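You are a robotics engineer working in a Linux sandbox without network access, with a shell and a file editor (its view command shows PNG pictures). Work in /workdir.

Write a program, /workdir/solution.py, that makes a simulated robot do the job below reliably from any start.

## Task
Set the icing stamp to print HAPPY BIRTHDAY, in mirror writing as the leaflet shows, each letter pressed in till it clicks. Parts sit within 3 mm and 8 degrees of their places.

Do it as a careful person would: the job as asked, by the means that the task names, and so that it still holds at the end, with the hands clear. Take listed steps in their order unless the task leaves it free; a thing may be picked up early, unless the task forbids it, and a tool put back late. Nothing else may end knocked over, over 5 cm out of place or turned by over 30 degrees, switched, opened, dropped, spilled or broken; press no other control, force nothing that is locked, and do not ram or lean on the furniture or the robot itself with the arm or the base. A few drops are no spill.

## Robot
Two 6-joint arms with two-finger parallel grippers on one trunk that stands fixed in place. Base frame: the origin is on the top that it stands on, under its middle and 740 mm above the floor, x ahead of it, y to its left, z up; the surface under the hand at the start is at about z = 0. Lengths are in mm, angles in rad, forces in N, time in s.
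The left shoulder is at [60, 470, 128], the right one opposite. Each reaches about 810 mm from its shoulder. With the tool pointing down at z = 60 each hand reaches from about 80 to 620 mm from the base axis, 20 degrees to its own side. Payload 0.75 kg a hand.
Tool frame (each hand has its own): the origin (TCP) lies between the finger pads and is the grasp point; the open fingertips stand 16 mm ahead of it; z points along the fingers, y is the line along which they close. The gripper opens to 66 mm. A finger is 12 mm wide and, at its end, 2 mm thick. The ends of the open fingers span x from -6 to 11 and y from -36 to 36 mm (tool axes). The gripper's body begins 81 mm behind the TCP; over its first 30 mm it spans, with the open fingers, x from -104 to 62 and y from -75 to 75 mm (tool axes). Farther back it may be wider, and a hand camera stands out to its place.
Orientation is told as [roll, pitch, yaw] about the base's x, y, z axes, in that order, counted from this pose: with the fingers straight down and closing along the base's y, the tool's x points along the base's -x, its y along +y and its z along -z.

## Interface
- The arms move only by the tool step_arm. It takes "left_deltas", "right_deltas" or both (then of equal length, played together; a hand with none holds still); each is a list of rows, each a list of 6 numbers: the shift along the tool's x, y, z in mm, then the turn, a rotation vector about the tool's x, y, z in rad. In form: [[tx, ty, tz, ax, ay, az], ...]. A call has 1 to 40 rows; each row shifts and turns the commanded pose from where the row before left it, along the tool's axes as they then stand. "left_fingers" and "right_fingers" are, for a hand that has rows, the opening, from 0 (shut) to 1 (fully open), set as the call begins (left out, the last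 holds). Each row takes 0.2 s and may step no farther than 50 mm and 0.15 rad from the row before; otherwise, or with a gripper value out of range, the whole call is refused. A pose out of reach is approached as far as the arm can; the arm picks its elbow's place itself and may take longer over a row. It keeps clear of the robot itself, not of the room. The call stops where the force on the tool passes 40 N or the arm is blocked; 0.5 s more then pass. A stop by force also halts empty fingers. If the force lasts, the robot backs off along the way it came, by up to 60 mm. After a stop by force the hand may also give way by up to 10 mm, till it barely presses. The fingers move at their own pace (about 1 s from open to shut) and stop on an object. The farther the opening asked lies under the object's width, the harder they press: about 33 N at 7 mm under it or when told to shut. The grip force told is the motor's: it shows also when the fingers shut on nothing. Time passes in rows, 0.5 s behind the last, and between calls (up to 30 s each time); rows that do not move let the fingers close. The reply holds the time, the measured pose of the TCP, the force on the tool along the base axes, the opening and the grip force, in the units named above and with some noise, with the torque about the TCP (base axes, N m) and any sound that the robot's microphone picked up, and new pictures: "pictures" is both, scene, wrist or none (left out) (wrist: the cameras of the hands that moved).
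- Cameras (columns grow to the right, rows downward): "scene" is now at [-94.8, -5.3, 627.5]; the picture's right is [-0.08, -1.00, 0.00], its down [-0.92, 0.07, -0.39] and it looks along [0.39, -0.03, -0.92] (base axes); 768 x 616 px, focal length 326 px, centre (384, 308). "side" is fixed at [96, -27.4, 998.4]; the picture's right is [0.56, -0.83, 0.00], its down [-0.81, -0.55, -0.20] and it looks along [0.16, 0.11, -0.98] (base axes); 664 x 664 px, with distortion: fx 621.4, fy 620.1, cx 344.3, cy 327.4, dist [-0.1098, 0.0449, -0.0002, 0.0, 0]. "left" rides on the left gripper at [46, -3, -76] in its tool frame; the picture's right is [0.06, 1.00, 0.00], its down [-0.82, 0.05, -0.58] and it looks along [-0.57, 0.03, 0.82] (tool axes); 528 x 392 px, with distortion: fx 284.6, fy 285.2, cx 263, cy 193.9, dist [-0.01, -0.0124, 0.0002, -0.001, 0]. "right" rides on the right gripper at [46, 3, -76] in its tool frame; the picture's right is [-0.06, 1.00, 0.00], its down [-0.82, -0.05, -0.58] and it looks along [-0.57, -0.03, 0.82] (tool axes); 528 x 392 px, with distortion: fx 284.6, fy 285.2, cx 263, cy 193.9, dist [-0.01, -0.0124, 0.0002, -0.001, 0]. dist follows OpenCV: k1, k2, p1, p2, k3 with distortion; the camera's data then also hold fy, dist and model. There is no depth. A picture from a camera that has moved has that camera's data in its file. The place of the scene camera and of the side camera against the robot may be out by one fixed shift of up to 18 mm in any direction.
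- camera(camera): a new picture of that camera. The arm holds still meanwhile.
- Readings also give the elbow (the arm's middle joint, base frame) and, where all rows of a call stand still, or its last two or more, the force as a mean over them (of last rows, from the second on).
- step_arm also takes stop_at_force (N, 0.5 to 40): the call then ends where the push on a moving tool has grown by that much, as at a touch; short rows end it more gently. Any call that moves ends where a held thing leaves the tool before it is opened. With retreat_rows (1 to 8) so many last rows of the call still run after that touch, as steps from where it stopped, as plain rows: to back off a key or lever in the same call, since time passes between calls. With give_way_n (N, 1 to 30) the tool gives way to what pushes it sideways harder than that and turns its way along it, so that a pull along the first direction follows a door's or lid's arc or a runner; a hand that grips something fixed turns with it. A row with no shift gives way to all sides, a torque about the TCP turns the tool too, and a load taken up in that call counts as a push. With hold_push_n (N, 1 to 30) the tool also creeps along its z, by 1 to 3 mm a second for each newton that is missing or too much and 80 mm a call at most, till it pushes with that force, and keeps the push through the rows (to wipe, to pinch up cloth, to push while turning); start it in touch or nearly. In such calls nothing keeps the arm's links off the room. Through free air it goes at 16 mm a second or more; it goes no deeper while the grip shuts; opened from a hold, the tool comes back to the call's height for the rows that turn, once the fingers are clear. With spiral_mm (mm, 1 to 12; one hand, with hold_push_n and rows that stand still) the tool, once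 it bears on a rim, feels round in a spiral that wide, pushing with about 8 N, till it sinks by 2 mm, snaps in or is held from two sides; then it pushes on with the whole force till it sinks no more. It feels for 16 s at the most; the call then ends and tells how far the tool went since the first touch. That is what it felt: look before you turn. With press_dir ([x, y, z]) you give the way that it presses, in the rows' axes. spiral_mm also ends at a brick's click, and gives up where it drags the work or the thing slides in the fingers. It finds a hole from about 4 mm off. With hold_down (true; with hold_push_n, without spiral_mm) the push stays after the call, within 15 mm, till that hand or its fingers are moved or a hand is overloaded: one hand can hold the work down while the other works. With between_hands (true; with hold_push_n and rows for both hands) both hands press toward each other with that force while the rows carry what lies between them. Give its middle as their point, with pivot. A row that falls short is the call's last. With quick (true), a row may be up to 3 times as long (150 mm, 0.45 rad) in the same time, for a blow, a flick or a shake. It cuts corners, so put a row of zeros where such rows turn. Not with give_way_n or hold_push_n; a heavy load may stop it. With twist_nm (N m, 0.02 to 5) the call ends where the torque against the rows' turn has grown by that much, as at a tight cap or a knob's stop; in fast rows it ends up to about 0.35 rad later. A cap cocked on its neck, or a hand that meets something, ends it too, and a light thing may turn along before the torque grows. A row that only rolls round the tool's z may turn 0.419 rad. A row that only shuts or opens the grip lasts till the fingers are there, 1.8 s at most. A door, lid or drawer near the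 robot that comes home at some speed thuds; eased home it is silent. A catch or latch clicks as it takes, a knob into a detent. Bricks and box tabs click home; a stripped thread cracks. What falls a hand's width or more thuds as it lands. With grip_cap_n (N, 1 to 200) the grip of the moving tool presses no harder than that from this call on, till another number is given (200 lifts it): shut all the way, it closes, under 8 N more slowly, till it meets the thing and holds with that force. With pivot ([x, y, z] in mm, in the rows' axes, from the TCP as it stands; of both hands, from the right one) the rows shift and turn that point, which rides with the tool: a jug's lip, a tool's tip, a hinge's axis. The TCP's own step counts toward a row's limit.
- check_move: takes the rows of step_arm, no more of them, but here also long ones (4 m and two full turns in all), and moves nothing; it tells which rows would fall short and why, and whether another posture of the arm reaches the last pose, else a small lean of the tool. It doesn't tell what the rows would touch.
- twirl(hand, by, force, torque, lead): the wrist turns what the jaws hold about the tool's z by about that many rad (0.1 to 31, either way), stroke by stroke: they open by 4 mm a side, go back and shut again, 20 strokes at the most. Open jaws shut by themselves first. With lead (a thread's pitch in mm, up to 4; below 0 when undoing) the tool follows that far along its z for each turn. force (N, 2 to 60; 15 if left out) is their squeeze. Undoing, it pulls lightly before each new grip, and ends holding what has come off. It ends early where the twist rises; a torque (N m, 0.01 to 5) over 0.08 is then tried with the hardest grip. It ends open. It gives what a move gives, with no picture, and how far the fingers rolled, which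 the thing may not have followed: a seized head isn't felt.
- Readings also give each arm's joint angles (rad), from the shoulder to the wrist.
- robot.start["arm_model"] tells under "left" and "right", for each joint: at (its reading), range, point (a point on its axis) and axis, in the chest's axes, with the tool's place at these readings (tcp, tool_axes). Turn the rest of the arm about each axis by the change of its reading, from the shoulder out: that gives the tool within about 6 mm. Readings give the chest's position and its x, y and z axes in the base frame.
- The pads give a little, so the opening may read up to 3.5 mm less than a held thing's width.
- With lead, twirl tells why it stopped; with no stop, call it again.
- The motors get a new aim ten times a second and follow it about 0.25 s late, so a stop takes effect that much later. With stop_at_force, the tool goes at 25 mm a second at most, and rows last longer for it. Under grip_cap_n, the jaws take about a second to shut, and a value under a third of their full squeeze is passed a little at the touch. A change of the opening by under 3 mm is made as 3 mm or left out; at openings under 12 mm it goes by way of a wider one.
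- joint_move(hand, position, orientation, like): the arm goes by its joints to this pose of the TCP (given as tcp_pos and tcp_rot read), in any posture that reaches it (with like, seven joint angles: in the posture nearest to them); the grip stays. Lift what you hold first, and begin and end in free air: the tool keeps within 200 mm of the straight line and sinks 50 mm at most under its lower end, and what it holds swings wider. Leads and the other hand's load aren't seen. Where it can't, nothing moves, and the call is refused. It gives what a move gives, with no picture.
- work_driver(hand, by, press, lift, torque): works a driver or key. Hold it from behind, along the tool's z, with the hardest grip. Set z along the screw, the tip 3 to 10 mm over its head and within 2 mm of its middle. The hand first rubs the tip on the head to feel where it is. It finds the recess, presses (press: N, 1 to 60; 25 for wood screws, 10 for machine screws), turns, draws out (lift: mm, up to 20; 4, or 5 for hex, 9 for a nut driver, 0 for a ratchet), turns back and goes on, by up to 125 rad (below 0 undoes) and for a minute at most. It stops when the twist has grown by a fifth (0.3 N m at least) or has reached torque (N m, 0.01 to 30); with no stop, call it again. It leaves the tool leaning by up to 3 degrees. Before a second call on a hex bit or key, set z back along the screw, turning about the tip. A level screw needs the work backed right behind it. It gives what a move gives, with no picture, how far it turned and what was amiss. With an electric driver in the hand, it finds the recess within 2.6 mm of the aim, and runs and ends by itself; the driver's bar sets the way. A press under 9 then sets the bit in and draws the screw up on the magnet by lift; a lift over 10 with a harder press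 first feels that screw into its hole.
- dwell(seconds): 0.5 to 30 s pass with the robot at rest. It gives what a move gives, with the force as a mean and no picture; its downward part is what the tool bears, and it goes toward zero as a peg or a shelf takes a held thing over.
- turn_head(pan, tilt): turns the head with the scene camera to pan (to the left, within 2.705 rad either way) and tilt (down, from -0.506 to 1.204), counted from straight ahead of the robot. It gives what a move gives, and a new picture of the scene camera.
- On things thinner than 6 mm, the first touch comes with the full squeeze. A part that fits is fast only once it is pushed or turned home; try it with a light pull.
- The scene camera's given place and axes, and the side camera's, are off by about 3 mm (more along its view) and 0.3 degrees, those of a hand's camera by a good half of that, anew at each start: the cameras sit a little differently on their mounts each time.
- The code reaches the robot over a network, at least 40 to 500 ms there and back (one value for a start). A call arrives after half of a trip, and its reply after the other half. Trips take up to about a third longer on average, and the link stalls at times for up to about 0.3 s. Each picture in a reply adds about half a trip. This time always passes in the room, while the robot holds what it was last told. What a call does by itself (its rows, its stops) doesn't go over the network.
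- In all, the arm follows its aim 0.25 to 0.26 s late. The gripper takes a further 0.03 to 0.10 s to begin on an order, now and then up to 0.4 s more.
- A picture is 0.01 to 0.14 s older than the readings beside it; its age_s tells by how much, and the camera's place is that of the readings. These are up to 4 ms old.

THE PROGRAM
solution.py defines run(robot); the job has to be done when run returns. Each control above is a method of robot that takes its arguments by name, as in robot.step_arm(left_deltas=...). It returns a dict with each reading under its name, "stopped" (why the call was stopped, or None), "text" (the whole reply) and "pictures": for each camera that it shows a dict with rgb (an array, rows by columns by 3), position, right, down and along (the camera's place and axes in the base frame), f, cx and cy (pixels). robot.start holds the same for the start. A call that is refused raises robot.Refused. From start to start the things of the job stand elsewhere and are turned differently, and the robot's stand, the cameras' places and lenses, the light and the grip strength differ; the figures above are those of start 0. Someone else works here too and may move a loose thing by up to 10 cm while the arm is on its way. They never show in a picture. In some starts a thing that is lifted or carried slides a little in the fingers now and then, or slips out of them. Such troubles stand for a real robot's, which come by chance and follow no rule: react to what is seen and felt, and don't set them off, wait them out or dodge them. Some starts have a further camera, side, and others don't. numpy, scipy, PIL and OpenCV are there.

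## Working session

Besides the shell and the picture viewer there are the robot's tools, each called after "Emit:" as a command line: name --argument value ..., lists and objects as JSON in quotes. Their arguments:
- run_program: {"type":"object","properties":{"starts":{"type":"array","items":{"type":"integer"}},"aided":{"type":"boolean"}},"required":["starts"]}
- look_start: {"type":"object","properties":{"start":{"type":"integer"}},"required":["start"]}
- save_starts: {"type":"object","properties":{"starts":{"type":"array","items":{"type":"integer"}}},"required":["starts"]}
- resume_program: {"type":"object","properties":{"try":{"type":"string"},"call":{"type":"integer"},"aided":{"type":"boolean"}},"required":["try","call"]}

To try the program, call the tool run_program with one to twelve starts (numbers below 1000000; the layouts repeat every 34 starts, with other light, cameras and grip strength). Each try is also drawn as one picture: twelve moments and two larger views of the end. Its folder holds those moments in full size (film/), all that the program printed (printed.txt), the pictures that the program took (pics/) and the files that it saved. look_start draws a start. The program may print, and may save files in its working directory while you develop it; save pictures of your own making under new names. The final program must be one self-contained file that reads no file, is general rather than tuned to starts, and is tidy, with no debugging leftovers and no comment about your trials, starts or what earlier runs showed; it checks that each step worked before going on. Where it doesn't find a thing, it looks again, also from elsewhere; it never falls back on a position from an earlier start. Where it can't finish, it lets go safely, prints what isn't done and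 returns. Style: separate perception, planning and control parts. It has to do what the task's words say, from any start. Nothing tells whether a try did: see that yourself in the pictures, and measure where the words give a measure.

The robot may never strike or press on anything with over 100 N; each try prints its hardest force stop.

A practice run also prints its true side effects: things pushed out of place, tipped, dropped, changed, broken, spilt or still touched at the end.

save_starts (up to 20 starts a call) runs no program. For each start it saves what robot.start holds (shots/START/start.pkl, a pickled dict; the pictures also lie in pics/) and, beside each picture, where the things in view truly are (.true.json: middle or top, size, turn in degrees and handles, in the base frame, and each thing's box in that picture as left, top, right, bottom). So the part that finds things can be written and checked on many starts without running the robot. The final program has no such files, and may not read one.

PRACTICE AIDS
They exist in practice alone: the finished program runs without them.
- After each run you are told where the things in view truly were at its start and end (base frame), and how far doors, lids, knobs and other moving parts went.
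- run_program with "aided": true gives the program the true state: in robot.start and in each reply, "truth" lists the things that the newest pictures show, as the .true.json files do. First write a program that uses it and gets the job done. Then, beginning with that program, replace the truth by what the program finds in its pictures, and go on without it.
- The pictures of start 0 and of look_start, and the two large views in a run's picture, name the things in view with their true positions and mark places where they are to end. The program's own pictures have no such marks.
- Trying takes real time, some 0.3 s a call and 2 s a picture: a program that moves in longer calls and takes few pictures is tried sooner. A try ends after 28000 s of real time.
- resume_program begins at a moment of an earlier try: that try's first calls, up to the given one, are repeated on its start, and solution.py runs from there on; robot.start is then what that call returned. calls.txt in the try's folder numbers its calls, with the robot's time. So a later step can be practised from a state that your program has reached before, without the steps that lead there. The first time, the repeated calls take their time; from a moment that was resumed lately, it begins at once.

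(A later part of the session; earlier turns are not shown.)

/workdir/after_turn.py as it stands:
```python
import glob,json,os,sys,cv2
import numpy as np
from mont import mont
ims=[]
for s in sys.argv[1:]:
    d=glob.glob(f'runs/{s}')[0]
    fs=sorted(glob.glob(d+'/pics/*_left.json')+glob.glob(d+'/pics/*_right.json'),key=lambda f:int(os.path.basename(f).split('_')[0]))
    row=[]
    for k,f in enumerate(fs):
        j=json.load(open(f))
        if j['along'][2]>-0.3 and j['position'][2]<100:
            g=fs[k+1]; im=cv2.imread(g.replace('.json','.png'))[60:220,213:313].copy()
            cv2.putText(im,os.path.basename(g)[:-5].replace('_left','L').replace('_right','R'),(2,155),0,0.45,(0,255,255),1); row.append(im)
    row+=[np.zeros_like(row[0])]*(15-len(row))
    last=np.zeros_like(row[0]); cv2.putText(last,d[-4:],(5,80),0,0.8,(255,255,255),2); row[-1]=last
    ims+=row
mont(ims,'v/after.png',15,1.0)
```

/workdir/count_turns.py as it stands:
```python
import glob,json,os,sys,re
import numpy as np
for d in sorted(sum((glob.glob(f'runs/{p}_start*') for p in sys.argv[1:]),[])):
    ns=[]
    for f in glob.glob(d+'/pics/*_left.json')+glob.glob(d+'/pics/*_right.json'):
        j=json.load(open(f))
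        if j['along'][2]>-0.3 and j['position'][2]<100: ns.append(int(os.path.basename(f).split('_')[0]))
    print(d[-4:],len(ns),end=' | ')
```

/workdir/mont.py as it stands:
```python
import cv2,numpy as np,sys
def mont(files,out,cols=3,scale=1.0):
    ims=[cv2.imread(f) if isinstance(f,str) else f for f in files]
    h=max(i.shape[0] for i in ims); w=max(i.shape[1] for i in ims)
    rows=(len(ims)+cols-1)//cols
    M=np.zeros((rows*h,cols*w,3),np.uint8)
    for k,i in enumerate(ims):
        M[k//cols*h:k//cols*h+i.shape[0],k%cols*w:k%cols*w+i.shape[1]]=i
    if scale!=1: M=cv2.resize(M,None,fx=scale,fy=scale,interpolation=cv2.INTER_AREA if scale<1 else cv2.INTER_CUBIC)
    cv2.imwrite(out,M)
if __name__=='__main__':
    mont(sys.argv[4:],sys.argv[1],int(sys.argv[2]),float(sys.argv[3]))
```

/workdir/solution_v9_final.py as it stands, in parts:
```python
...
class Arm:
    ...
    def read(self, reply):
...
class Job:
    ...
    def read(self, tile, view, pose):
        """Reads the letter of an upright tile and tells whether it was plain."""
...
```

Emit:
run_program --starts '[3086,4081,4084,4087,4090,4093,4096,4099,4102,4105,4108,4111]'

```text
start 3086: the program ran to its end; ended at 1560 s after 913 calls; force stops 0; side effects: none; picture: runs/037_start3086/film.png
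truly, at the start (base frame, mm): icing stamp middle [391.0, 120.0, 17.0], turned -107.0 degrees; h-letter tile middle [106.0, 314.0, 8.0], turned 5.0 degrees; a-letter tile middle [268.0, 430.0, 8.0], turned -10.0 degrees; p-letter tile middle [496.0, 250.0, 8.0], turned -161.0 degrees; p-letter tile middle [483.0, 385.0, 8.0], turned 114.0 degrees; y-letter tile middle [215.0, -27.0, 8.0], turned -19.0 degrees; b-letter tile middle [459.0, -41.0, 8.0], turned -157.0 degrees; i-letter tile middle [271.0, 155.0, 8.0], turned 170.0 degrees; r-letter tile middle [492.0, 461.0, 8.0], turned -137.0 degrees; t-letter tile middle [213.0, 163.0, 8.0], turned 9.0 degrees; h-letter tile middle [441.0, -104.0, 8.0], turned 127.0 degrees; d-letter tile middle [345.0, 299.0, 8.0], turned 93.0 degrees; a-letter tile middle [249.0, 91.0, 8.0], turned 13.0 degrees; y-letter tile middle [310.0, -72.0, 8.0], turned 134.0 degrees; v-letter tile middle [277.0, 0.0, 11.0], turned 93.0 degrees; l-letter tile middle [404.0, -54.0, 11.0], turned -97.0 degrees
truly, at the end (base frame, mm): icing stamp middle [449.0, 101.0, 17.0], turned -108.0 degrees; h-letter tile middle [430.0, 119.0, 37.0], turned -110.0 degrees; a-letter tile middle [444.0, 163.0, 37.0], turned -110.0 degrees; p-letter tile middle [472.0, 93.0, 37.0], turned -109.0 degrees; p-letter tile middle [479.0, 115.0, 37.0], turned -110.0 degrees; y-letter tile middle [451.0, 185.0, 37.0], turned -109.0 degrees; b-letter tile middle [401.0, 32.0, 37.0], turned -108.0 degrees; i-letter tile middle [408.0, 54.0, 37.0], turned -109.0 degrees; r-letter tile middle [415.0, 75.0, 37.0], turned -109.0 degrees; t-letter tile middle [423.0, 97.0, 37.0], turned -109.0 degrees; h-letter tile middle [457.0, 49.0, 37.0], turned -109.0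 degrees; d-letter tile middle [437.0, 141.0, 37.0], turned -109.0 degrees; a-letter tile middle [465.0, 71.0, 37.0], turned -108.0 degrees; y-letter tile middle [486.0, 137.0, 37.0], turned -109.0 degrees; roller handle middle [385.0, -460.0, 103.0], turned -90.0 degrees; e-letter tile middle [338.0, 354.0, 11.0], turned 85.0 degrees
Setback: the stamp has been moved.
Setback: no tile is to be made out at [499.   8.].
Done: every letter of HAPPY BIRTHDAY has clicked into its socket.

start 4081: the program ran to its end; ended at 1477 s after 941 calls; force stops 0; side effects: none; picture: runs/037_start4081/film.png
truly, at the start (base frame, mm): icing stamp middle [263.0, 199.0, 17.0], turned -104.0 degrees; h-letter tile middle [113.0, 169.0, 8.0], turned 28.0 degrees; a-letter tile middle [380.0, 26.0, 8.0], turned 50.0 degrees; p-letter tile middle [83.0, 84.0, 8.0], turned -10.0 degrees; p-letter tile middle [373.0, 144.0, 8.0], turned -30.0 degrees; y-letter tile middle [214.0, -161.0, 8.0], turned 153.0 degrees; b-letter tile middle [141.0, -86.0, 8.0], turned 19.0 degrees; i-letter tile middle [72.0, -1.0, 8.0], turned 106.0 degrees; r-letter tile middle [16.0, 253.0, 8.0], turned 95.0 degrees; t-letter tile middle [163.0, 224.0, 8.0], turned 168.0 degrees; h-letter tile middle [55.0, 163.0, 8.0], turned 22.0 degrees; d-letter tile middle [236.0, 58.0, 8.0], turned -9.0 degrees; a-letter tile middle [139.0, 322.0, 8.0], turned 18.0 degrees; y-letter tile middle [372.0, -68.0, 8.0], turned -93.0 degrees; l-letter tile middle [304.0, -54.0, 11.0], turned -97.0 degrees; v-letter tile middle [177.0, 0.0, 11.0], turned 93.0 degrees
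truly, at the end (base frame, mm): icing stamp middle [263.0, 201.0, 17.0], turned -104.0 degrees; h-letter tile middle [276.0, 150.0, 37.0], turned -105.0 degrees; a-letter tile middle [254.0, 262.0, 37.0], turned -104.0 degrees; p-letter tile middle [292.0, 217.0, 37.0], turned -103.0 degrees; p-letter tile middle [287.0, 195.0, 37.0], turned -104.0 degrees; y-letter tile middle [260.0, 285.0, 37.0], turned -104.0 degrees; b-letter tile middle [221.0, 128.0, 37.0], turned -105.0 degrees; i-letter tile middle [226.0, 151.0, 37.0], turned -105.0 degrees; r-letter tile middle [232.0, 173.0, 37.0], turned -104.0 degrees; t-letter tile middle [237.0, 195.0, 37.0], turned -104.0 degrees; h-letter tile middle [243.0, 218.0, 37.0], turned -105.0 degrees; d-letter tile middle [249.0, 240.0, 37.0], turned -104.0 degrees; a-letter tile middle [281.0, 173.0, 37.0], turned -104.0 degrees; y-letter tile middle [298.0, 240.0, 37.0], turned -103.0 degrees; roller handle middle [285.0, -460.0, 103.0], turned -90.0 degrees; e-letter tile middle [238.0, 354.0, 11.0], turned 85.0 degrees
Done: every letter of HAPPY BIRTHDAY has clicked into its socket.

start 4084: the program ran to its end; ended at 1624 s after 926 calls; force stops 0; side effects: none; picture: runs/037_start4084/film.png
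truly, at the start (base frame, mm): icing stamp middle [314.0, 130.0, 17.0], turned -172.0 degrees; h-letter tile middle [248.0, 305.0, 8.0], turned -67.0 degrees; a-letter tile middle [382.0, 384.0, 8.0], turned -147.0 degrees; p-letter tile middle [316.0, -54.0, 8.0], turned -96.0 degrees; p-letter tile middle [328.0, 304.0, 8.0], turned 155.0 degrees; y-letter tile middle [411.0, -36.0, 8.0], turned -84.0 degrees; b-letter tile middle [454.0, 184.0, 8.0], turned -71.0 degrees; i-letter tile middle [186.0, -66.0, 8.0], turned 99.0 degrees; r-letter tile middle [420.0, 287.0, 8.0], turned 66.0 degrees; t-letter tile middle [194.0, 258.0, 8.0], turned -46.0 degrees; h-letter tile middle [297.0, -101.0, 8.0], turned -78.0 degrees; d-letter tile middle [162.0, 63.0, 8.0], turned 41.0 degrees; a-letter tile middle [455.0, 119.0, 8.0], turned 38.0 degrees; y-letter tile middle [88.0, 48.0, 8.0], turned -102.0 degrees; l-letter tile middle [354.0, -54.0, 11.0], turned -97.0 degrees; v-letter tile middle [227.0, 0.0, 11.0], turned 93.0 degrees
truly, at the end (base frame, mm): icing stamp middle [314.0, 132.0, 17.0], turned -172.0 degrees; h-letter tile middle [272.0, 101.0, 37.0], turned -172.0 degrees; a-letter tile middle [368.0, 164.0, 37.0], turned -171.0 degrees; p-letter tile middle [318.0, 108.0, 37.0], turned -172.0 degrees; p-letter tile middle [340.0, 111.0, 37.0], turned -172.0 degrees; y-letter tile middle [363.0, 114.0, 37.0], turned -172.0 degrees; b-letter tile middle [231.0, 144.0, 37.0], turned -173.0 degrees; i-letter tile middle [254.0, 147.0, 37.0], turned -173.0 degrees; r-letter tile middle [277.0, 151.0, 37.0], turned -173.0 degrees; t-letter tile middle [300.0, 154.0, 37.0], turned -172.0 degrees; h-letter tile middle [322.0, 157.0, 37.0], turned -172.0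 degrees; d-letter tile middle [345.0, 160.0, 37.0], turned -173.0 degrees; a-letter tile middle [295.0, 105.0, 37.0], turned -172.0 degrees; y-letter tile middle [391.0, 167.0, 37.0], turned -173.0 degrees; roller handle middle [335.0, -460.0, 103.0], turned -90.0 degrees; e-letter tile middle [288.0, 354.0, 11.0], turned 85.0 degrees
Done: every letter of HAPPY BIRTHDAY has clicked into its socket.

start 4087: the program ran to its end; ended at 1708 s after 938 calls; force stops 0; side effects: none; picture: runs/037_start4087/film.png
truly, at the start (base frame, mm): icing stamp middle [250.0, 120.0, 17.0], turned 176.0 degrees; h-letter tile middle [389.0, 162.0, 8.0], turned -4.0 degrees; a-letter tile middle [564.0, 387.0, 8.0], turned 94.0 degrees; p-letter tile middle [303.0, -126.0, 8.0], turned 111.0 degrees; p-letter tile middle [299.0, 246.0, 8.0], turned -112.0 degrees; y-letter tile middle [275.0, -75.0, 8.0], turned -43.0 degrees; b-letter tile middle [151.0, 28.0, 8.0], turned 99.0 degrees; i-letter tile middle [235.0, 242.0, 8.0], turned 63.0 degrees; r-letter tile middle [415.0, 271.0, 8.0], turned -97.0 degrees; t-letter tile middle [388.0, 343.0, 8.0], turned -104.0 degrees; h-letter tile middle [450.0, 82.0, 8.0], turned -163.0 degrees; d-letter tile middle [320.0, 434.0, 8.0], turned 75.0 degrees; a-letter tile middle [381.0, 31.0, 8.0], turned -130.0 degrees; y-letter tile middle [344.0, 202.0, 8.0], turned -157.0 degrees; l-letter tile middle [404.0, -54.0, 11.0], turned -97.0 degrees; v-letter tile middle [277.0, 0.0, 11.0], turned 93.0 degrees
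truly, at the end (base frame, mm): icing stamp middle [250.0, 122.0, 17.0], turned 175.0 degrees; h-letter tile middle [202.0, 102.0, 37.0], turned 175.0 degrees; a-letter tile middle [309.0, 141.0, 37.0], turned 175.0 degrees; p-letter tile middle [271.0, 96.0, 37.0], turned 174.0 degrees; p-letter tile middle [248.0, 98.0, 37.0], turned 174.0 degrees; y-letter tile middle [294.0, 95.0, 37.0], turned 175.0 degrees; b-letter tile middle [171.0, 153.0, 37.0], turned 175.0 degrees; i-letter tile middle [194.0, 151.0, 37.0], turned 175.0 degrees; r-letter tile middle [217.0, 149.0, 37.0], turned 174.0 degrees; t-letter tile middle [240.0, 147.0, 37.0], turned 175.0 degrees; h-letter tile middle [263.0, 145.0, 37.0], turned 175.0 degrees; d-letter tile middle [286.0, 143.0, 37.0], turned 174.0 degrees; a-letter tile middle [225.0, 100.0, 37.0], turned 174.0 degrees; y-letter tile middle [332.0, 139.0, 37.0], turned 175.0 degrees; roller handle middle [385.0, -460.0, 103.0], turned -90.0 degrees; e-letter tile middle [338.0, 354.0, 11.0], turned 85.0 degrees
Setback: no tile is to be made out at [ 220. -243.].
Done: every letter of HAPPY BIRTHDAY has clicked into its socket.

start 4090: the program ran to its end; ended at 1562 s after 848 calls; force stops 0; side effects: none; picture: runs/037_start4090/film.png
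truly, at the start (base frame, mm): icing stamp middle [255.0, 163.0, 17.0], turned -92.0 degrees; h-letter tile middle [336.0, 175.0, 8.0], turned 77.0 degrees; a-letter tile middle [173.0, 223.0, 8.0], turned -125.0 degrees; p-letter tile middle [332.0, 65.0, 8.0], turned -26.0 degrees; p-letter tile middle [354.0, 252.0, 8.0], turned -10.0 degrees; y-letter tile middle [121.0, -65.0, 8.0], turned -117.0 degrees; b-letter tile middle [252.0, 298.0, 8.0], turned -178.0 degrees; i-letter tile middle [282.0, -139.0, 8.0], turned 18.0 degrees; r-letter tile middle [60.0, 283.0, 8.0], turned -36.0 degrees; t-letter tile middle [355.0, 302.0, 8.0], turned -22.0 degrees; h-letter tile middle [73.0, 139.0, 8.0], turned 142.0 degrees; d-letter tile middle [134.0, 124.0, 8.0], turned -92.0 degrees; a-letter tile middle [144.0, 308.0, 8.0], turned 39.0 degrees; y-letter tile middle [89.0, 8.0, 8.0], turned -110.0 degrees; leaflet middle [539.0, -460.0, 133.0], turned -90.0 degrees; roller handle middle [285.0, -460.0, 103.0], turned -90.0 degrees
truly, at the end (base frame, mm): icing stamp middle [254.0, 169.0, 17.0], turned -93.0 degrees; h-letter tile middle [275.0, 122.0, 37.0], turned -93.0 degrees; a-letter tile middle [276.0, 144.0, 37.0], turned -93.0 degrees; p-letter tile middle [278.0, 167.0, 37.0], turned -94.0 degrees; p-letter tile middle [279.0, 190.0, 37.0], turned -94.0 degrees; y-letter tile middle [235.0, 251.0, 37.0], turned -94.0 degrees; b-letter tile middle [225.0, 90.0, 37.0], turned -94.0 degrees; i-letter tile middle [227.0, 113.0, 37.0], turned -94.0 degrees; r-letter tile middle [228.0, 136.0, 37.0], turned -94.0 degrees; t-letter tile middle [229.0, 159.0, 37.0], turned -94.0 degrees; h-letter tile middle [231.0, 182.0, 37.0], turned -93.0 degrees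; d-letter tile middle [232.0, 205.0, 37.0], turned -93.0 degrees; a-letter tile middle [233.0, 228.0, 37.0], turned -92.0 degrees; y-letter tile middle [280.0, 213.0, 37.0], turned -94.0 degrees; roller handle middle [285.0, -460.0, 103.0], turned -90.0 degrees; e-letter tile middle [238.0, 354.0, 11.0], turned 85.0 degrees
Done: every letter of HAPPY BIRTHDAY has clicked into its socket.

start 4093: the program ran to its end; ended at 1589 s after 942 calls; force stops 0; side effects: none; picture: runs/037_start4093/film.png
truly, at the start (base frame, mm): icing stamp middle [297.0, 84.0, 17.0], turned -178.0 degrees; h-letter tile middle [422.0, 458.0, 8.0], turned -140.0 degrees; a-letter tile middle [253.0, 342.0, 8.0], turned 135.0 degrees; p-letter tile middle [486.0, -134.0, 8.0], turned 106.0 degrees; p-letter tile middle [336.0, 299.0, 8.0], turned -101.0 degrees; y-letter tile middle [163.0, -53.0, 8.0], turned -55.0 degrees; b-letter tile middle [335.0, 239.0, 8.0], turned 72.0 degrees; i-letter tile middle [384.0, -167.0, 8.0], turned 166.0 degrees; r-letter tile middle [489.0, 305.0, 8.0], turned -45.0 degrees; t-letter tile middle [246.0, 458.0, 8.0], turned -124.0 degrees; h-letter tile middle [226.0, -108.0, 8.0], turned -64.0 degrees; d-letter tile middle [293.0, 406.0, 8.0], turned -151.0 degrees; a-letter tile middle [430.0, 214.0, 8.0], turned 69.0 degrees; y-letter tile middle [480.0, -43.0, 8.0], turned 49.0 degrees; v-letter tile middle [277.0, 0.0, 11.0], turned 93.0 degrees; l-letter tile middle [404.0, -54.0, 11.0], turned -97.0 degrees
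truly, at the end (base frame, mm): icing stamp middle [298.0, 86.0, 17.0], turned -178.0 degrees; h-letter tile middle [309.0, 111.0, 37.0], turned -179.0 degrees; a-letter tile middle [355.0, 112.0, 37.0], turned -179.0 degrees; p-letter tile middle [322.0, 63.0, 37.0], turned -178.0 degrees; p-letter tile middle [299.0, 62.0, 37.0], turned -178.0 degrees; y-letter tile middle [345.0, 64.0, 37.0], turned -178.0 degrees; b-letter tile middle [217.0, 108.0, 37.0], turned -179.0 degrees; i-letter tile middle [240.0, 109.0, 37.0], turned -180.0 degrees; r-letter tile middle [263.0, 109.0, 37.0], turned -179.0 degrees; t-letter tile middle [286.0, 110.0, 37.0], turned -178.0 degrees; h-letter tile middle [253.0, 61.0, 37.0], turned -179.0 degrees; d-letter tile middle [332.0, 111.0, 37.0], turned -179.0 degrees; a-letter tile middle [276.0, 62.0, 37.0], turned -179.0 degrees; y-letter tile middle [378.0, 113.0, 37.0], turned -178.0 degrees; roller handle middle [385.0, -460.0, 103.0], turned -90.0 degrees; e-letter tile middle [338.0, 354.0, 11.0], turned 85.0 degrees
Done: every letter of HAPPY BIRTHDAY has clicked into its socket.

start 4096: the program ran to its end; ended at 1310 s after 944 calls; force stops 0; side effects: none; picture: runs/037_start4096/film.png
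truly, at the start (base frame, mm): icing stamp middle [314.0, 160.0, 17.0], turned -97.0 degrees; h-letter tile middle [228.0, 366.0, 8.0], turned 64.0 degrees; a-letter tile middle [43.0, 215.0, 8.0], turned -116.0 degrees; p-letter tile middle [205.0, 172.0, 8.0], turned -4.0 degrees; p-letter tile middle [225.0, 93.0, 8.0], turned -85.0 degrees; y-letter tile middle [188.0, 34.0, 8.0], turned -170.0 degrees; b-letter tile middle [396.0, -32.0, 8.0], turned 150.0 degrees; i-letter tile middle [426.0, -105.0, 8.0], turned -63.0 degrees; r-letter tile middle [218.0, 282.0, 8.0], turned -63.0 degrees; t-letter tile middle [158.0, 268.0, 8.0], turned 53.0 degrees; h-letter tile middle [242.0, -181.0, 8.0], turned -110.0 degrees; d-letter tile middle [438.0, 166.0, 8.0], turned 80.0 degrees; a-letter tile middle [141.0, 142.0, 8.0], turned 165.0 degrees; y-letter tile middle [415.0, 62.0, 8.0], turned 48.0 degrees; roller handle middle [335.0, -460.0, 103.0], turned -90.0 degrees; leaflet middle [589.0, -460.0, 133.0], turned -90.0 degrees
truly, at the end (base frame, mm): icing stamp middle [314.0, 163.0, 17.0], turned -97.0 degrees; h-letter tile middle [332.0, 114.0, 37.0], turned -98.0 degrees; a-letter tile middle [298.0, 223.0, 37.0], turned -97.0 degrees; p-letter tile middle [338.0, 160.0, 37.0], turned -97.0 degrees; p-letter tile middle [341.0, 182.0, 37.0], turned -98.0 degrees; y-letter tile middle [301.0, 246.0, 37.0], turned -98.0 degrees; b-letter tile middle [280.0, 86.0, 37.0], turned -97.0 degrees; i-letter tile middle [283.0, 109.0, 37.0], turned -96.0 degrees; r-letter tile middle [286.0, 132.0, 37.0], turned -97.0 degrees; t-letter tile middle [289.0, 154.0, 37.0], turned -97.0 degrees; h-letter tile middle [292.0, 177.0, 37.0], turned -97.0 degrees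; d-letter tile middle [295.0, 200.0, 37.0], turned -97.0 degrees; a-letter tile middle [335.0, 137.0, 37.0], turned -97.0 degrees; y-letter tile middle [344.0, 205.0, 37.0], turned -97.0 degrees; roller handle middle [335.0, -460.0, 103.0], turned -90.0 degrees; e-letter tile middle [288.0, 354.0, 11.0], turned 85.0 degrees
Done: every letter of HAPPY BIRTHDAY has clicked into its socket.

start 4099: the program ran to its end; ended at 1420 s after 932 calls; force stops 0; side effects: none; picture: runs/037_start4099/film.png
truly, at the start (base frame, mm): icing stamp middle [173.0, 206.0, 17.0], turned -77.0 degrees; h-letter tile middle [477.0, 395.0, 8.0], turned -62.0 degrees; a-letter tile middle [381.0, 163.0, 8.0], turned 106.0 degrees; p-letter tile middle [491.0, -102.0, 8.0], turned -147.0 degrees; p-letter tile middle [370.0, 482.0, 8.0], turned -57.0 degrees; y-letter tile middle [411.0, 255.0, 8.0], turned 128.0 degrees; b-letter tile middle [117.0, 51.0, 8.0], turned -54.0 degrees; i-letter tile middle [382.0, 116.0, 8.0], turned -46.0 degrees; r-letter tile middle [330.0, 237.0, 8.0], turned 159.0 degrees; t-letter tile middle [496.0, 199.0, 8.0], turned -178.0 degrees; h-letter tile middle [316.0, -9.0, 8.0], turned -72.0 degrees; d-letter tile middle [312.0, 281.0, 8.0], turned -36.0 degrees; a-letter tile middle [314.0, 96.0, 8.0], turned -165.0 degrees; y-letter tile middle [353.0, -67.0, 8.0], turned -118.0 degrees; v-letter tile middle [277.0, 50.0, 11.0], turned 93.0 degrees; l-letter tile middle [404.0, -4.0, 11.0], turned -97.0 degrees
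truly, at the end (base frame, mm): icing stamp middle [172.0, 206.0, 17.0], turned -77.0 degrees; h-letter tile middle [146.0, 212.0, 37.0], turned -77.0 degrees; a-letter tile middle [136.0, 257.0, 37.0], turned -77.0 degrees; p-letter tile middle [191.0, 234.0, 37.0], turned -77.0 degrees; p-letter tile middle [196.0, 212.0, 37.0], turned -77.0 degrees; y-letter tile middle [131.0, 279.0, 37.0], turned -77.0 degrees; b-letter tile middle [167.0, 123.0, 37.0], turned -77.0 degrees; i-letter tile middle [162.0, 145.0, 37.0], turned -77.0 degrees; r-letter tile middle [157.0, 167.0, 37.0], turned -77.0 degrees; t-letter tile middle [152.0, 190.0, 37.0], turned -78.0 degrees; h-letter tile middle [206.0, 167.0, 37.0], turned -77.0 degrees; d-letter tile middle [141.0, 235.0, 37.0], turned -77.0 degrees; a-letter tile middle [201.0, 189.0, 37.0], turned -77.0 degrees; y-letter tile middle [185.0, 257.0, 37.0], turned -77.0 degrees; roller handle middle [385.0, -410.0, 103.0], turned -90.0 degrees; e-letter tile middle [338.0, 404.0, 11.0], turned 85.0 degrees
Done: every letter of HAPPY BIRTHDAY has clicked into its socket.

start 4102: the program ran to its end; ended at 1293 s after 928 calls; force stops 0; side effects: none; picture: runs/037_start4102/film.png
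truly, at the start (base frame, mm): icing stamp middle [263.0, 194.0, 17.0], turned -96.0 degrees; h-letter tile middle [148.0, 185.0, 8.0], turned 97.0 degrees; a-letter tile middle [329.0, 478.0, 8.0], turned -123.0 degrees; p-letter tile middle [393.0, -8.0, 8.0], turned -78.0 degrees; p-letter tile middle [347.0, 422.0, 8.0], turned 26.0 degrees; y-letter tile middle [380.0, 146.0, 8.0], turned 159.0 degrees; b-letter tile middle [59.0, 239.0, 8.0], turned 81.0 degrees; i-letter tile middle [300.0, 371.0, 8.0], turned 175.0 degrees; r-letter tile middle [92.0, 193.0, 8.0], turned -152.0 degrees; t-letter tile middle [380.0, 331.0, 8.0], turned -147.0 degrees; h-letter tile middle [107.0, -42.0, 8.0], turned -46.0 degrees; d-letter tile middle [199.0, 509.0, 8.0], turned 49.0 degrees; a-letter tile middle [89.0, 128.0, 8.0], turned 164.0 degrees; y-letter tile middle [392.0, 249.0, 8.0], turned -56.0 degrees; leaflet middle [539.0, -410.0, 133.0], turned -90.0 degrees; roller handle middle [285.0, -410.0, 103.0], turned -90.0 degrees
truly, at the end (base frame, mm): icing stamp middle [261.0, 196.0, 17.0], turned -96.0 degrees; h-letter tile middle [280.0, 147.0, 37.0], turned -96.0 degrees; a-letter tile middle [243.0, 256.0, 37.0], turned -96.0 degrees; p-letter tile middle [285.0, 193.0, 37.0], turned -96.0 degrees; p-letter tile middle [287.0, 216.0, 37.0], turned -96.0 degrees; y-letter tile middle [246.0, 279.0, 37.0], turned -96.0 degrees; b-letter tile middle [228.0, 119.0, 37.0], turned -96.0 degrees; i-letter tile middle [231.0, 141.0, 37.0], turned -97.0 degrees; r-letter tile middle [233.0, 164.0, 37.0], turned -96.0 degrees; t-letter tile middle [236.0, 187.0, 37.0], turned -96.0 degrees; h-letter tile middle [238.0, 210.0, 37.0], turned -96.0 degrees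; d-letter tile middle [241.0, 233.0, 37.0], turned -96.0 degrees; a-letter tile middle [282.0, 170.0, 37.0], turned -97.0 degrees; y-letter tile middle [290.0, 239.0, 37.0], turned -96.0 degrees; roller handle middle [285.0, -410.0, 103.0], turned -90.0 degrees; e-letter tile middle [238.0, 404.0, 11.0], turned 85.0 degrees
Setback: no tile is to be made out at [-4. 81.].
Done: every letter of HAPPY BIRTHDAY has clicked into its socket.

start 4105: the program ran to its end; ended at 1346 s after 911 calls; force stops 0; side effects: none; picture: runs/037_start4105/film.png
truly, at the start (base frame, mm): icing stamp middle [323.0, 165.0, 17.0], turned -90.0 degrees; h-letter tile middle [400.0, -26.0, 8.0], turned -52.0 degrees; a-letter tile middle [204.0, 389.0, 8.0], turned -85.0 degrees; p-letter tile middle [121.0, 44.0, 8.0], turned 176.0 degrees; p-letter tile middle [414.0, 275.0, 8.0], turned 44.0 degrees; y-letter tile middle [269.0, -78.0, 8.0], turned -180.0 degrees; b-letter tile middle [135.0, 108.0, 8.0], turned 42.0 degrees; i-letter tile middle [108.0, -23.0, 8.0], turned 54.0 degrees; r-letter tile middle [230.0, 292.0, 8.0], turned -166.0 degrees; t-letter tile middle [448.0, 92.0, 8.0], turned 67.0 degrees; h-letter tile middle [140.0, -120.0, 8.0], turned 71.0 degrees; d-letter tile middle [247.0, 400.0, 8.0], turned -60.0 degrees; a-letter tile middle [206.0, 195.0, 8.0], turned -45.0 degrees; y-letter tile middle [308.0, 21.0, 8.0], turned -77.0 degrees; roller handle middle [335.0, -460.0, 103.0], turned -90.0 degrees; leaflet middle [589.0, -460.0, 133.0], turned -90.0 degrees
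truly, at the end (base frame, mm): icing stamp middle [321.0, 166.0, 17.0], turned -90.0 degrees; h-letter tile middle [345.0, 120.0, 37.0], turned -90.0 degrees; a-letter tile middle [297.0, 224.0, 37.0], turned -90.0 degrees; p-letter tile middle [345.0, 189.0, 37.0], turned -90.0 degrees; p-letter tile middle [345.0, 166.0, 37.0], turned -90.0 degrees; y-letter tile middle [297.0, 247.0, 37.0], turned -90.0 degrees; b-letter tile middle [296.0, 86.0, 37.0], turned -90.0 degrees; i-letter tile middle [296.0, 109.0, 37.0], turned -91.0 degrees; r-letter tile middle [297.0, 132.0, 37.0], turned -90.0 degrees; t-letter tile middle [297.0, 155.0, 37.0], turned -89.0 degrees; h-letter tile middle [297.0, 178.0, 37.0], turned -90.0 degrees; d-letter tile middle [297.0, 201.0, 37.0], turned -90.0 degrees; a-letter tile middle [345.0, 143.0, 37.0], turned -90.0 degrees; y-letter tile middle [345.0, 212.0, 37.0], turned -91.0 degrees; roller handle middle [335.0, -460.0, 103.0], turned -90.0 degrees; e-letter tile middle [288.0, 354.0, 11.0], turned 85.0 degrees
Done: every letter of HAPPY BIRTHDAY has clicked into its socket.

start 4108: the program ran to its end; ended at 1304 s after 899 calls; force stops 0; side effects: none; picture: runs/037_start4108/film.png
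truly, at the start (base frame, mm): icing stamp middle [343.0, 163.0, 17.0], turned -87.0 degrees; h-letter tile middle [351.0, 361.0, 8.0], turned -26.0 degrees; a-letter tile middle [152.0, 301.0, 8.0], turned 35.0 degrees; p-letter tile middle [412.0, 342.0, 8.0], turned 140.0 degrees; p-letter tile middle [155.0, -32.0, 8.0], turned 50.0 degrees; y-letter tile middle [418.0, -149.0, 8.0], turned 83.0 degrees; b-letter tile middle [240.0, 262.0, 8.0], turned 0.0 degrees; i-letter tile middle [420.0, 19.0, 8.0], turned 7.0 degrees; r-letter tile middle [286.0, 312.0, 8.0], turned 129.0 degrees; t-letter tile middle [423.0, 267.0, 8.0], turned 18.0 degrees; h-letter tile middle [257.0, 51.0, 8.0], turned 15.0 degrees; d-letter tile middle [174.0, 194.0, 8.0], turned 145.0 degrees; a-letter tile middle [163.0, 127.0, 8.0], turned -132.0 degrees; y-letter tile middle [407.0, -83.0, 8.0], turned -13.0 degrees; roller handle middle [335.0, -460.0, 103.0], turned -90.0 degrees; leaflet middle [589.0, -460.0, 133.0], turned -90.0 degrees
truly, at the end (base frame, mm): icing stamp middle [342.0, 163.0, 17.0], turned -87.0 degrees; h-letter tile middle [318.0, 173.0, 37.0], turned -87.0 degrees; a-letter tile middle [316.0, 219.0, 37.0], turned -88.0 degrees; p-letter tile middle [366.0, 164.0, 37.0], turned -88.0 degrees; p-letter tile middle [365.0, 187.0, 37.0], turned -88.0 degrees; y-letter tile middle [315.0, 242.0, 37.0], turned -88.0 degrees; b-letter tile middle [322.0, 81.0, 37.0], turned -88.0 degrees; i-letter tile middle [321.0, 104.0, 37.0], turned -88.0 degrees; r-letter tile middle [320.0, 127.0, 37.0], turned -88.0 degrees; t-letter tile middle [319.0, 150.0, 37.0], turned -87.0 degrees; h-letter tile middle [368.0, 118.0, 37.0], turned -88.0 degrees; d-letter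 tile middle [317.0, 196.0, 37.0], turned -88.0 degrees; a-letter tile middle [367.0, 141.0, 37.0], turned -88.0 degrees; y-letter tile middle [364.0, 210.0, 37.0], turned -88.0 degrees; roller handle middle [335.0, -460.0, 103.0], turned -90.0 degrees; e-letter tile middle [288.0, 354.0, 11.0], turned 85.0 degrees
Done: every letter of HAPPY BIRTHDAY has clicked into its socket.

start 4111: the program ran to its end; ended at 1507 s after 926 calls; force stops 0; side effects: none; picture: runs/037_start4111/film.png
truly, at the start (base frame, mm): icing stamp middle [304.0, 154.0, 17.0], turned -96.0 degrees; h-letter tile middle [429.0, 115.0, 8.0], turned -147.0 degrees; a-letter tile middle [420.0, 488.0, 8.0], turned -123.0 degrees; p-letter tile middle [151.0, 72.0, 8.0], turned -177.0 degrees; p-letter tile middle [184.0, 181.0, 8.0], turned -138.0 degrees; y-letter tile middle [400.0, -13.0, 8.0], turned -43.0 degrees; b-letter tile middle [389.0, 36.0, 8.0], turned -80.0 degrees; i-letter tile middle [269.0, 4.0, 8.0], turned 20.0 degrees; r-letter tile middle [351.0, 298.0, 8.0], turned -110.0 degrees; t-letter tile middle [119.0, 206.0, 8.0], turned -55.0 degrees; h-letter tile middle [94.0, -116.0, 8.0], turned 116.0 degrees; d-letter tile middle [356.0, 446.0, 8.0], turned -65.0 degrees; a-letter tile middle [132.0, 282.0, 8.0], turned 64.0 degrees; y-letter tile middle [227.0, -56.0, 8.0], turned 172.0 degrees; roller handle middle [335.0, -460.0, 103.0], turned -90.0 degrees; leaflet middle [589.0, -460.0, 133.0], turned -90.0 degrees
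truly, at the end (base frame, mm): icing stamp middle [302.0, 159.0, 17.0], turned -96.0 degrees; h-letter tile middle [321.0, 111.0, 37.0], turned -96.0 degrees; a-letter tile middle [284.0, 219.0, 37.0], turned -95.0 degrees; p-letter tile middle [328.0, 180.0, 37.0], turned -96.0 degrees; p-letter tile middle [326.0, 157.0, 37.0], turned -96.0 degrees; y-letter tile middle [331.0, 202.0, 37.0], turned -96.0 degrees; b-letter tile middle [269.0, 82.0, 37.0], turned -96.0 degrees; i-letter tile middle [272.0, 105.0, 37.0], turned -95.0 degrees; r-letter tile middle [274.0, 128.0, 37.0], turned -96.0 degrees; t-letter tile middle [277.0, 150.0, 37.0], turned -96.0 degrees; h-letter tile middle [279.0, 173.0, 37.0], turned -96.0 degrees; d-letter tile middle [282.0, 196.0, 37.0], turned -96.0 degrees; a-letter tile middle [323.0, 134.0, 37.0], turned -95.0 degrees; y-letter tile middle [287.0, 242.0, 37.0], turned -96.0 degrees; roller handle middle [335.0, -460.0, 103.0], turned -90.0 degrees; e-letter tile middle [288.0, 354.0, 11.0], turned 85.0 degrees
Setback: no tile is to be made out at [155.  77.].
Setback: the left arm was stopped: stopped in row 23 (left hand): the held thing left the tool; the commanded pose is now the measured one.
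Setback: no tile is to be made out at [174.  17.].
Done: every letter of HAPPY BIRTHDAY has clicked into its socket.
```

```bash
cd /workdir && cat > measure37.py <<'E'
import re
src=open('measure.py').read()
D="""3086 449 101 -108|430 119 -110,444 163 -110,472 93 -109,479 115 -110,451 185 -109,401 32 -108,408 54 -109,415 75 -109,423 97 -109,457 49 -109,437 141 -109,465 71 -108,486 137 -109
4081 263 201 -104|276 150 -105,254 262 -104,292 217 -103,287 195 -104,260 285 -104,221 128 -105,226 151 -105,232 173 -104,237 195 -104,243 218 -105,249 240 -104,281 173 -104,298 240 -103
4084 314 132 -172|272 101 -172,368 164 -171,318 108 -172,340 111 -172,363 114 -172,231 144 -173,254 147 -173,277 151 -173,300 154 -172,322 157 -172,345 160 -173,295 105 -172,391 167 -173
4087 250 122 175|202 102 175,309 141 175,271 96 174,248 98 174,294 95 175,171 153 175,194 151 175,217 149 174,240 147 175,263 145 175,286 143 174,225 100 174,332 139 175
4090 254 169 -93|275 122 -93,276 144 -93,278 167 -94,279 190 -94,235 251 -94,225 90 -94,227 113 -94,228 136 -94,229 159 -94,231 182 -93,232 205 -93,233 228 -92,280 213 -94
4093 298 86 -178|309 111 -179,355 112 -179,322 63 -178,299 62 -178,345 64 -178,217 108 -179,240 109 -180,263 109 -179,286 110 -178,253 61 -179,332 111 -179,276 62 -179,378 113 -178
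4096 314 163 -97|332 114 -98,298 223 -97,338 160 -97,341 182 -98,301 246 -98,280 86 -97,283 109 -96,286 132 -97,289 154 -97,292 177 -97,295 200 -97,335 137 -97,344 205 -97
4099 172 206 -77|146 212 -77,136 257 -77,191 234 -77,196 212 -77,131 279 -77,167 123 -77,162 145 -77,157 167 -77,152 190 -78,206 167 -77,141 235 -77,201 189 -77,185 257 -77
4102 261 196 -96|280 147 -96,243 256 -96,285 193 -96,287 216 -96,246 279 -96,228 119 -96,231 141 -97,233 164 -96,236 187 -96,238 210 -96,241 233 -96,282 170 -97,290 239 -96
4105 321 166 -90|345 120 -90,297 224 -90,345 189 -90,345 166 -90,297 247 -90,296 86 -90,296 109 -91,297 132 -90,297 155 -89,297 178 -90,297 201 -90,345 143 -90,345 212 -91
4108 342 163 -87|318 173 -87,316 219 -88,366 164 -88,365 187 -88,315 242 -88,322 81 -88,321 104 -88,320 127 -88,319 150 -87,368 118 -88,317 196 -88,367 141 -88,364 210 -88
4111 302 159 -96|321 111 -96,284 219 -95,328 180 -96,326 157 -96,331 202 -96,269 82 -96,272 105 -95,274 128 -96,277 150 -96,279 173 -96,282 196 -96,323 134 -95,287 242 -96"""
exec(re.sub(r'D=""".*?"""','',src,flags=re.S))
E
python measure37.py; python count_turns.py 037; echo; python after_turn.py $(ls runs | grep ^037); ls runs/037_start4111/pics | grep 'scene.png'; ls runs/037_start3086/pics | grep 'scene.png'
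```

```text
3086 worst 1.0 mm 2 deg
4081 worst 1.0 mm 1 deg
4084 worst 0.9 mm 1 deg
4087 worst 1.0 mm 1 deg
4090 worst 1.1 mm 1 deg
4093 worst 1.1 mm 2 deg
4096 worst 1.0 mm 1 deg
4099 worst 1.0 mm 1 deg
4102 worst 0.9 mm 1 deg
4105 worst 1.1 mm 1 deg
4108 worst 1.2 mm 1 deg
4111 worst 1.0 mm 1 deg
3086 13 | 4081 13 | 4084 13 | 4087 13 | 4090 13 | 4093 13 | 4096 13 | 4099 14 | 4102 13 | 4105 13 | 4108 14 | 4111 13 | 
000_scene.png
006_scene.png
007_scene.png
085_scene.png
353_scene.png
663_scene.png
768_scene.png
000_scene.png
006_scene.png
007_scene.png
083_scene.png
084_scene.png
085_scene.png
154_scene.png
165_scene.png
```

View /workdir/v/after.png

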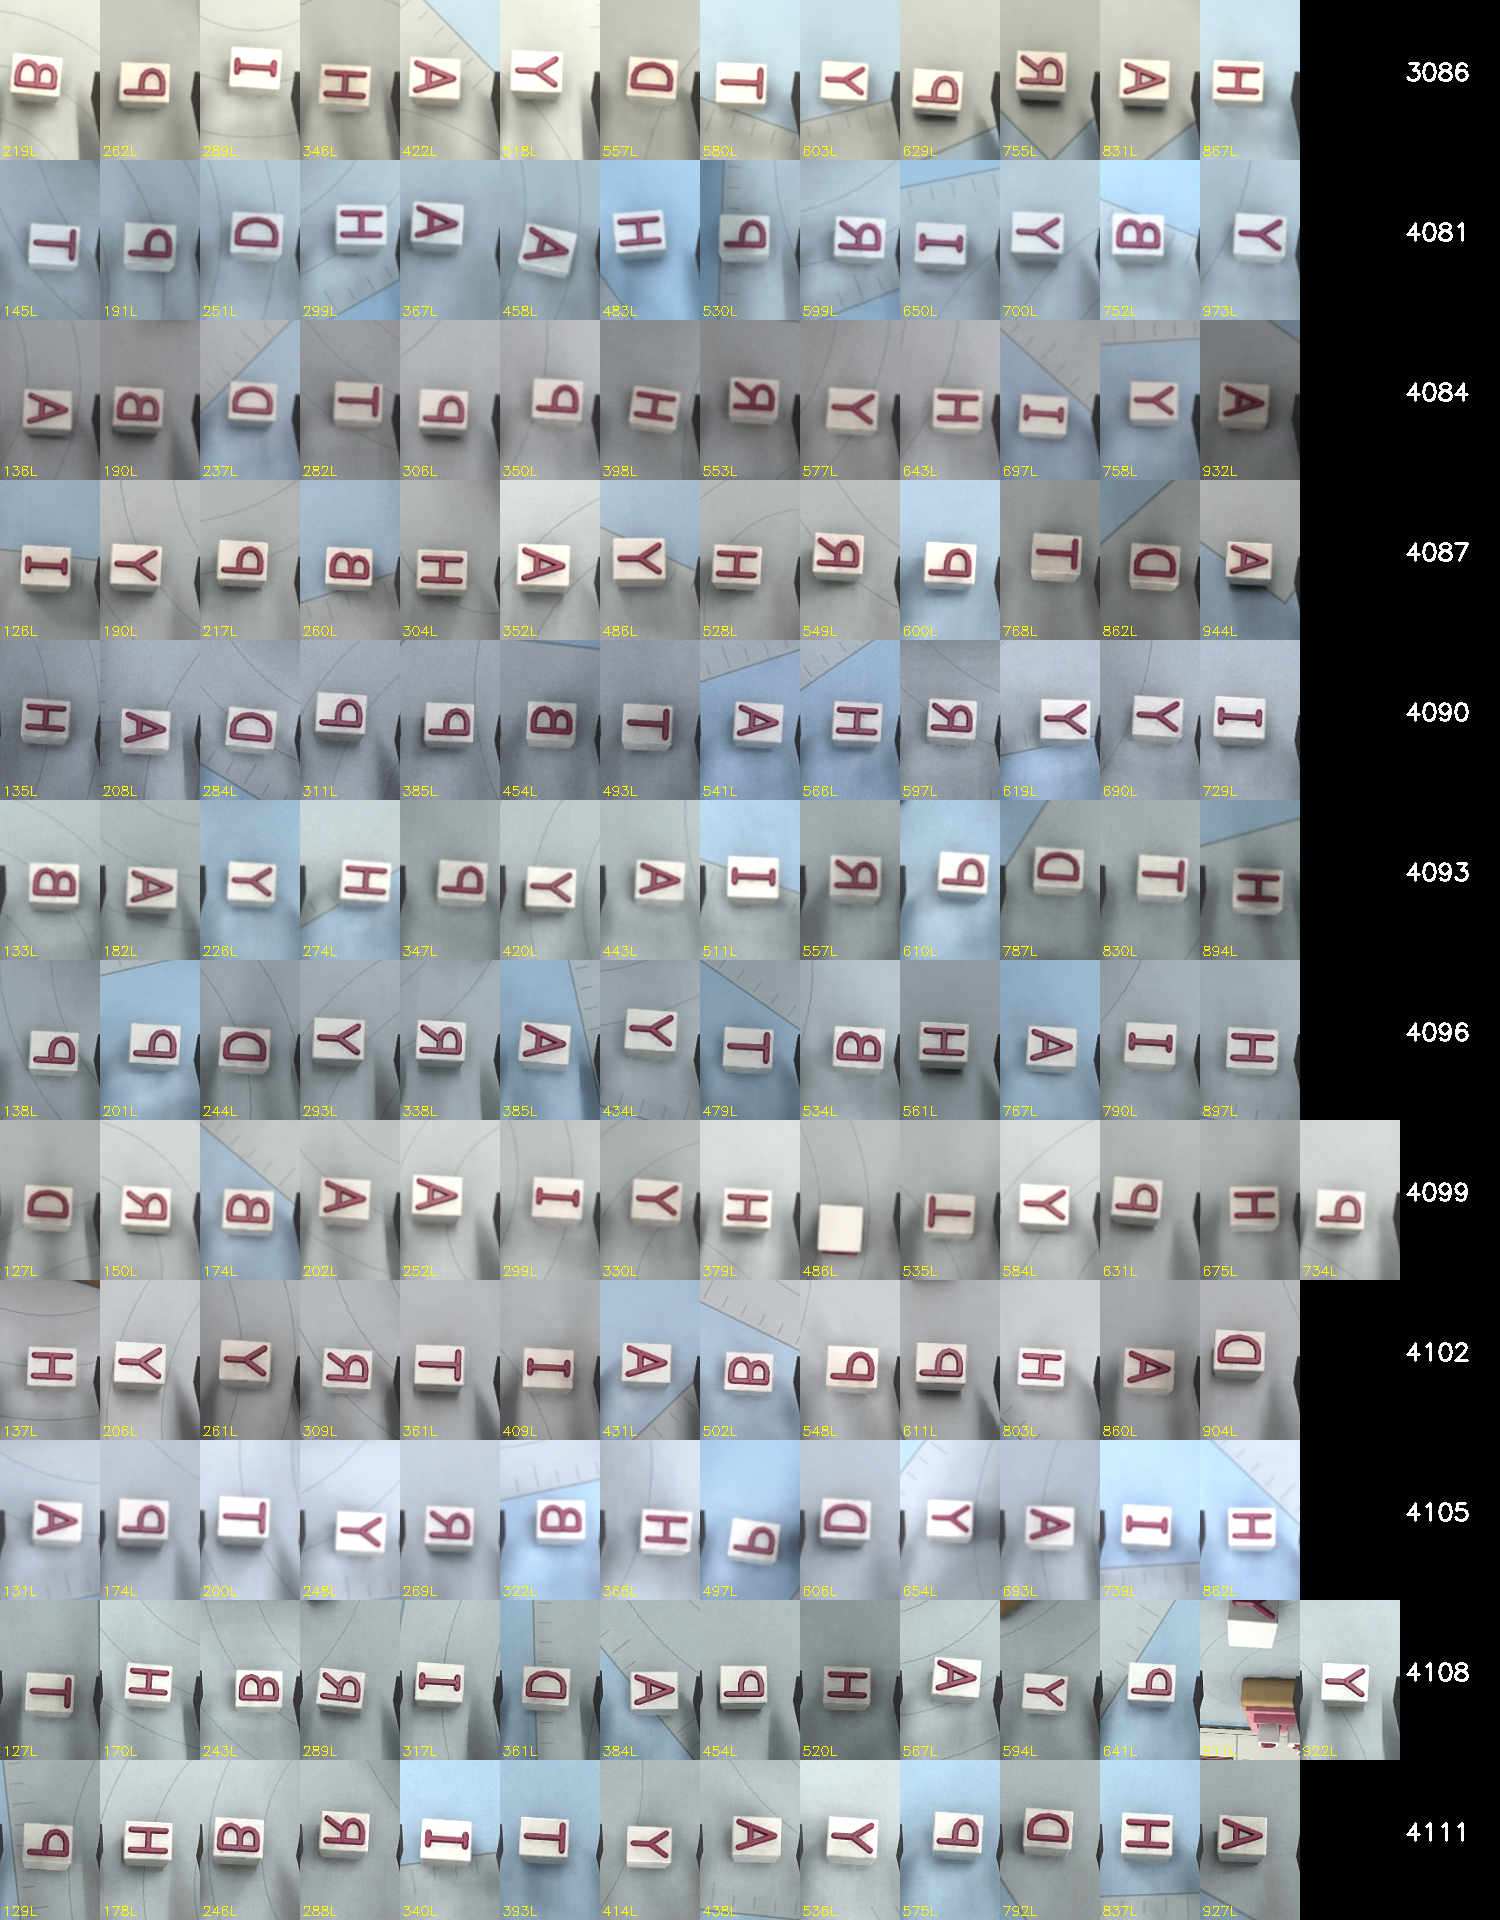

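View /workdir/runs/037_start4111/film.png

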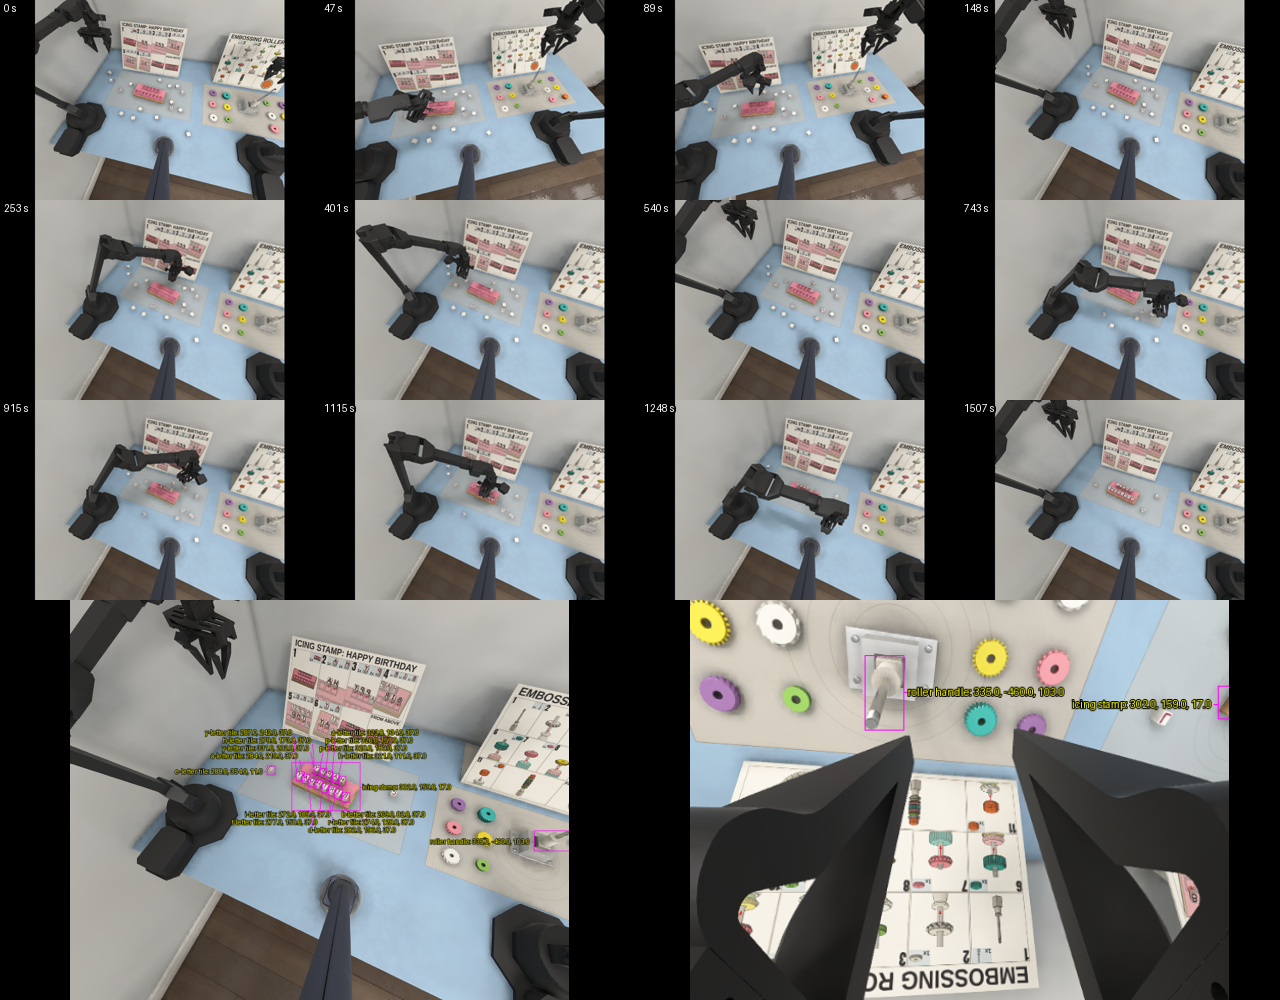

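```bash
cd /workdir && cat > v4111.py <<'E'
import glob,os,cv2,numpy as np
from mont import mont
def sel(d,lo,hi):
    out=[]
    for f in sorted(glob.glob(d+'/pics/*.png'),key=lambda f:int(os.path.basename(f).split('_')[0])):
        n=int(os.path.basename(f).split('_')[0])
        if lo<=n<=hi and 'side' not in f:
            im=cv2.imread(f)
            im=cv2.resize(im[130:460,180:624] if 'scene' in f else im,(396,294),interpolation=cv2.INTER_AREA); cv2.putText(im,os.path.basename(f)[:-4],(2,285),0,0.7,(0,255,255),2); out.append(im)
    return out
mont(sel('runs/037_start4111',645,720),'v/a.png',4,1.0)
mont(sel('runs/037_start3086',6,90),'v/b.png',6,0.75)
E
python v4111.py
```

```text
(no output)
```

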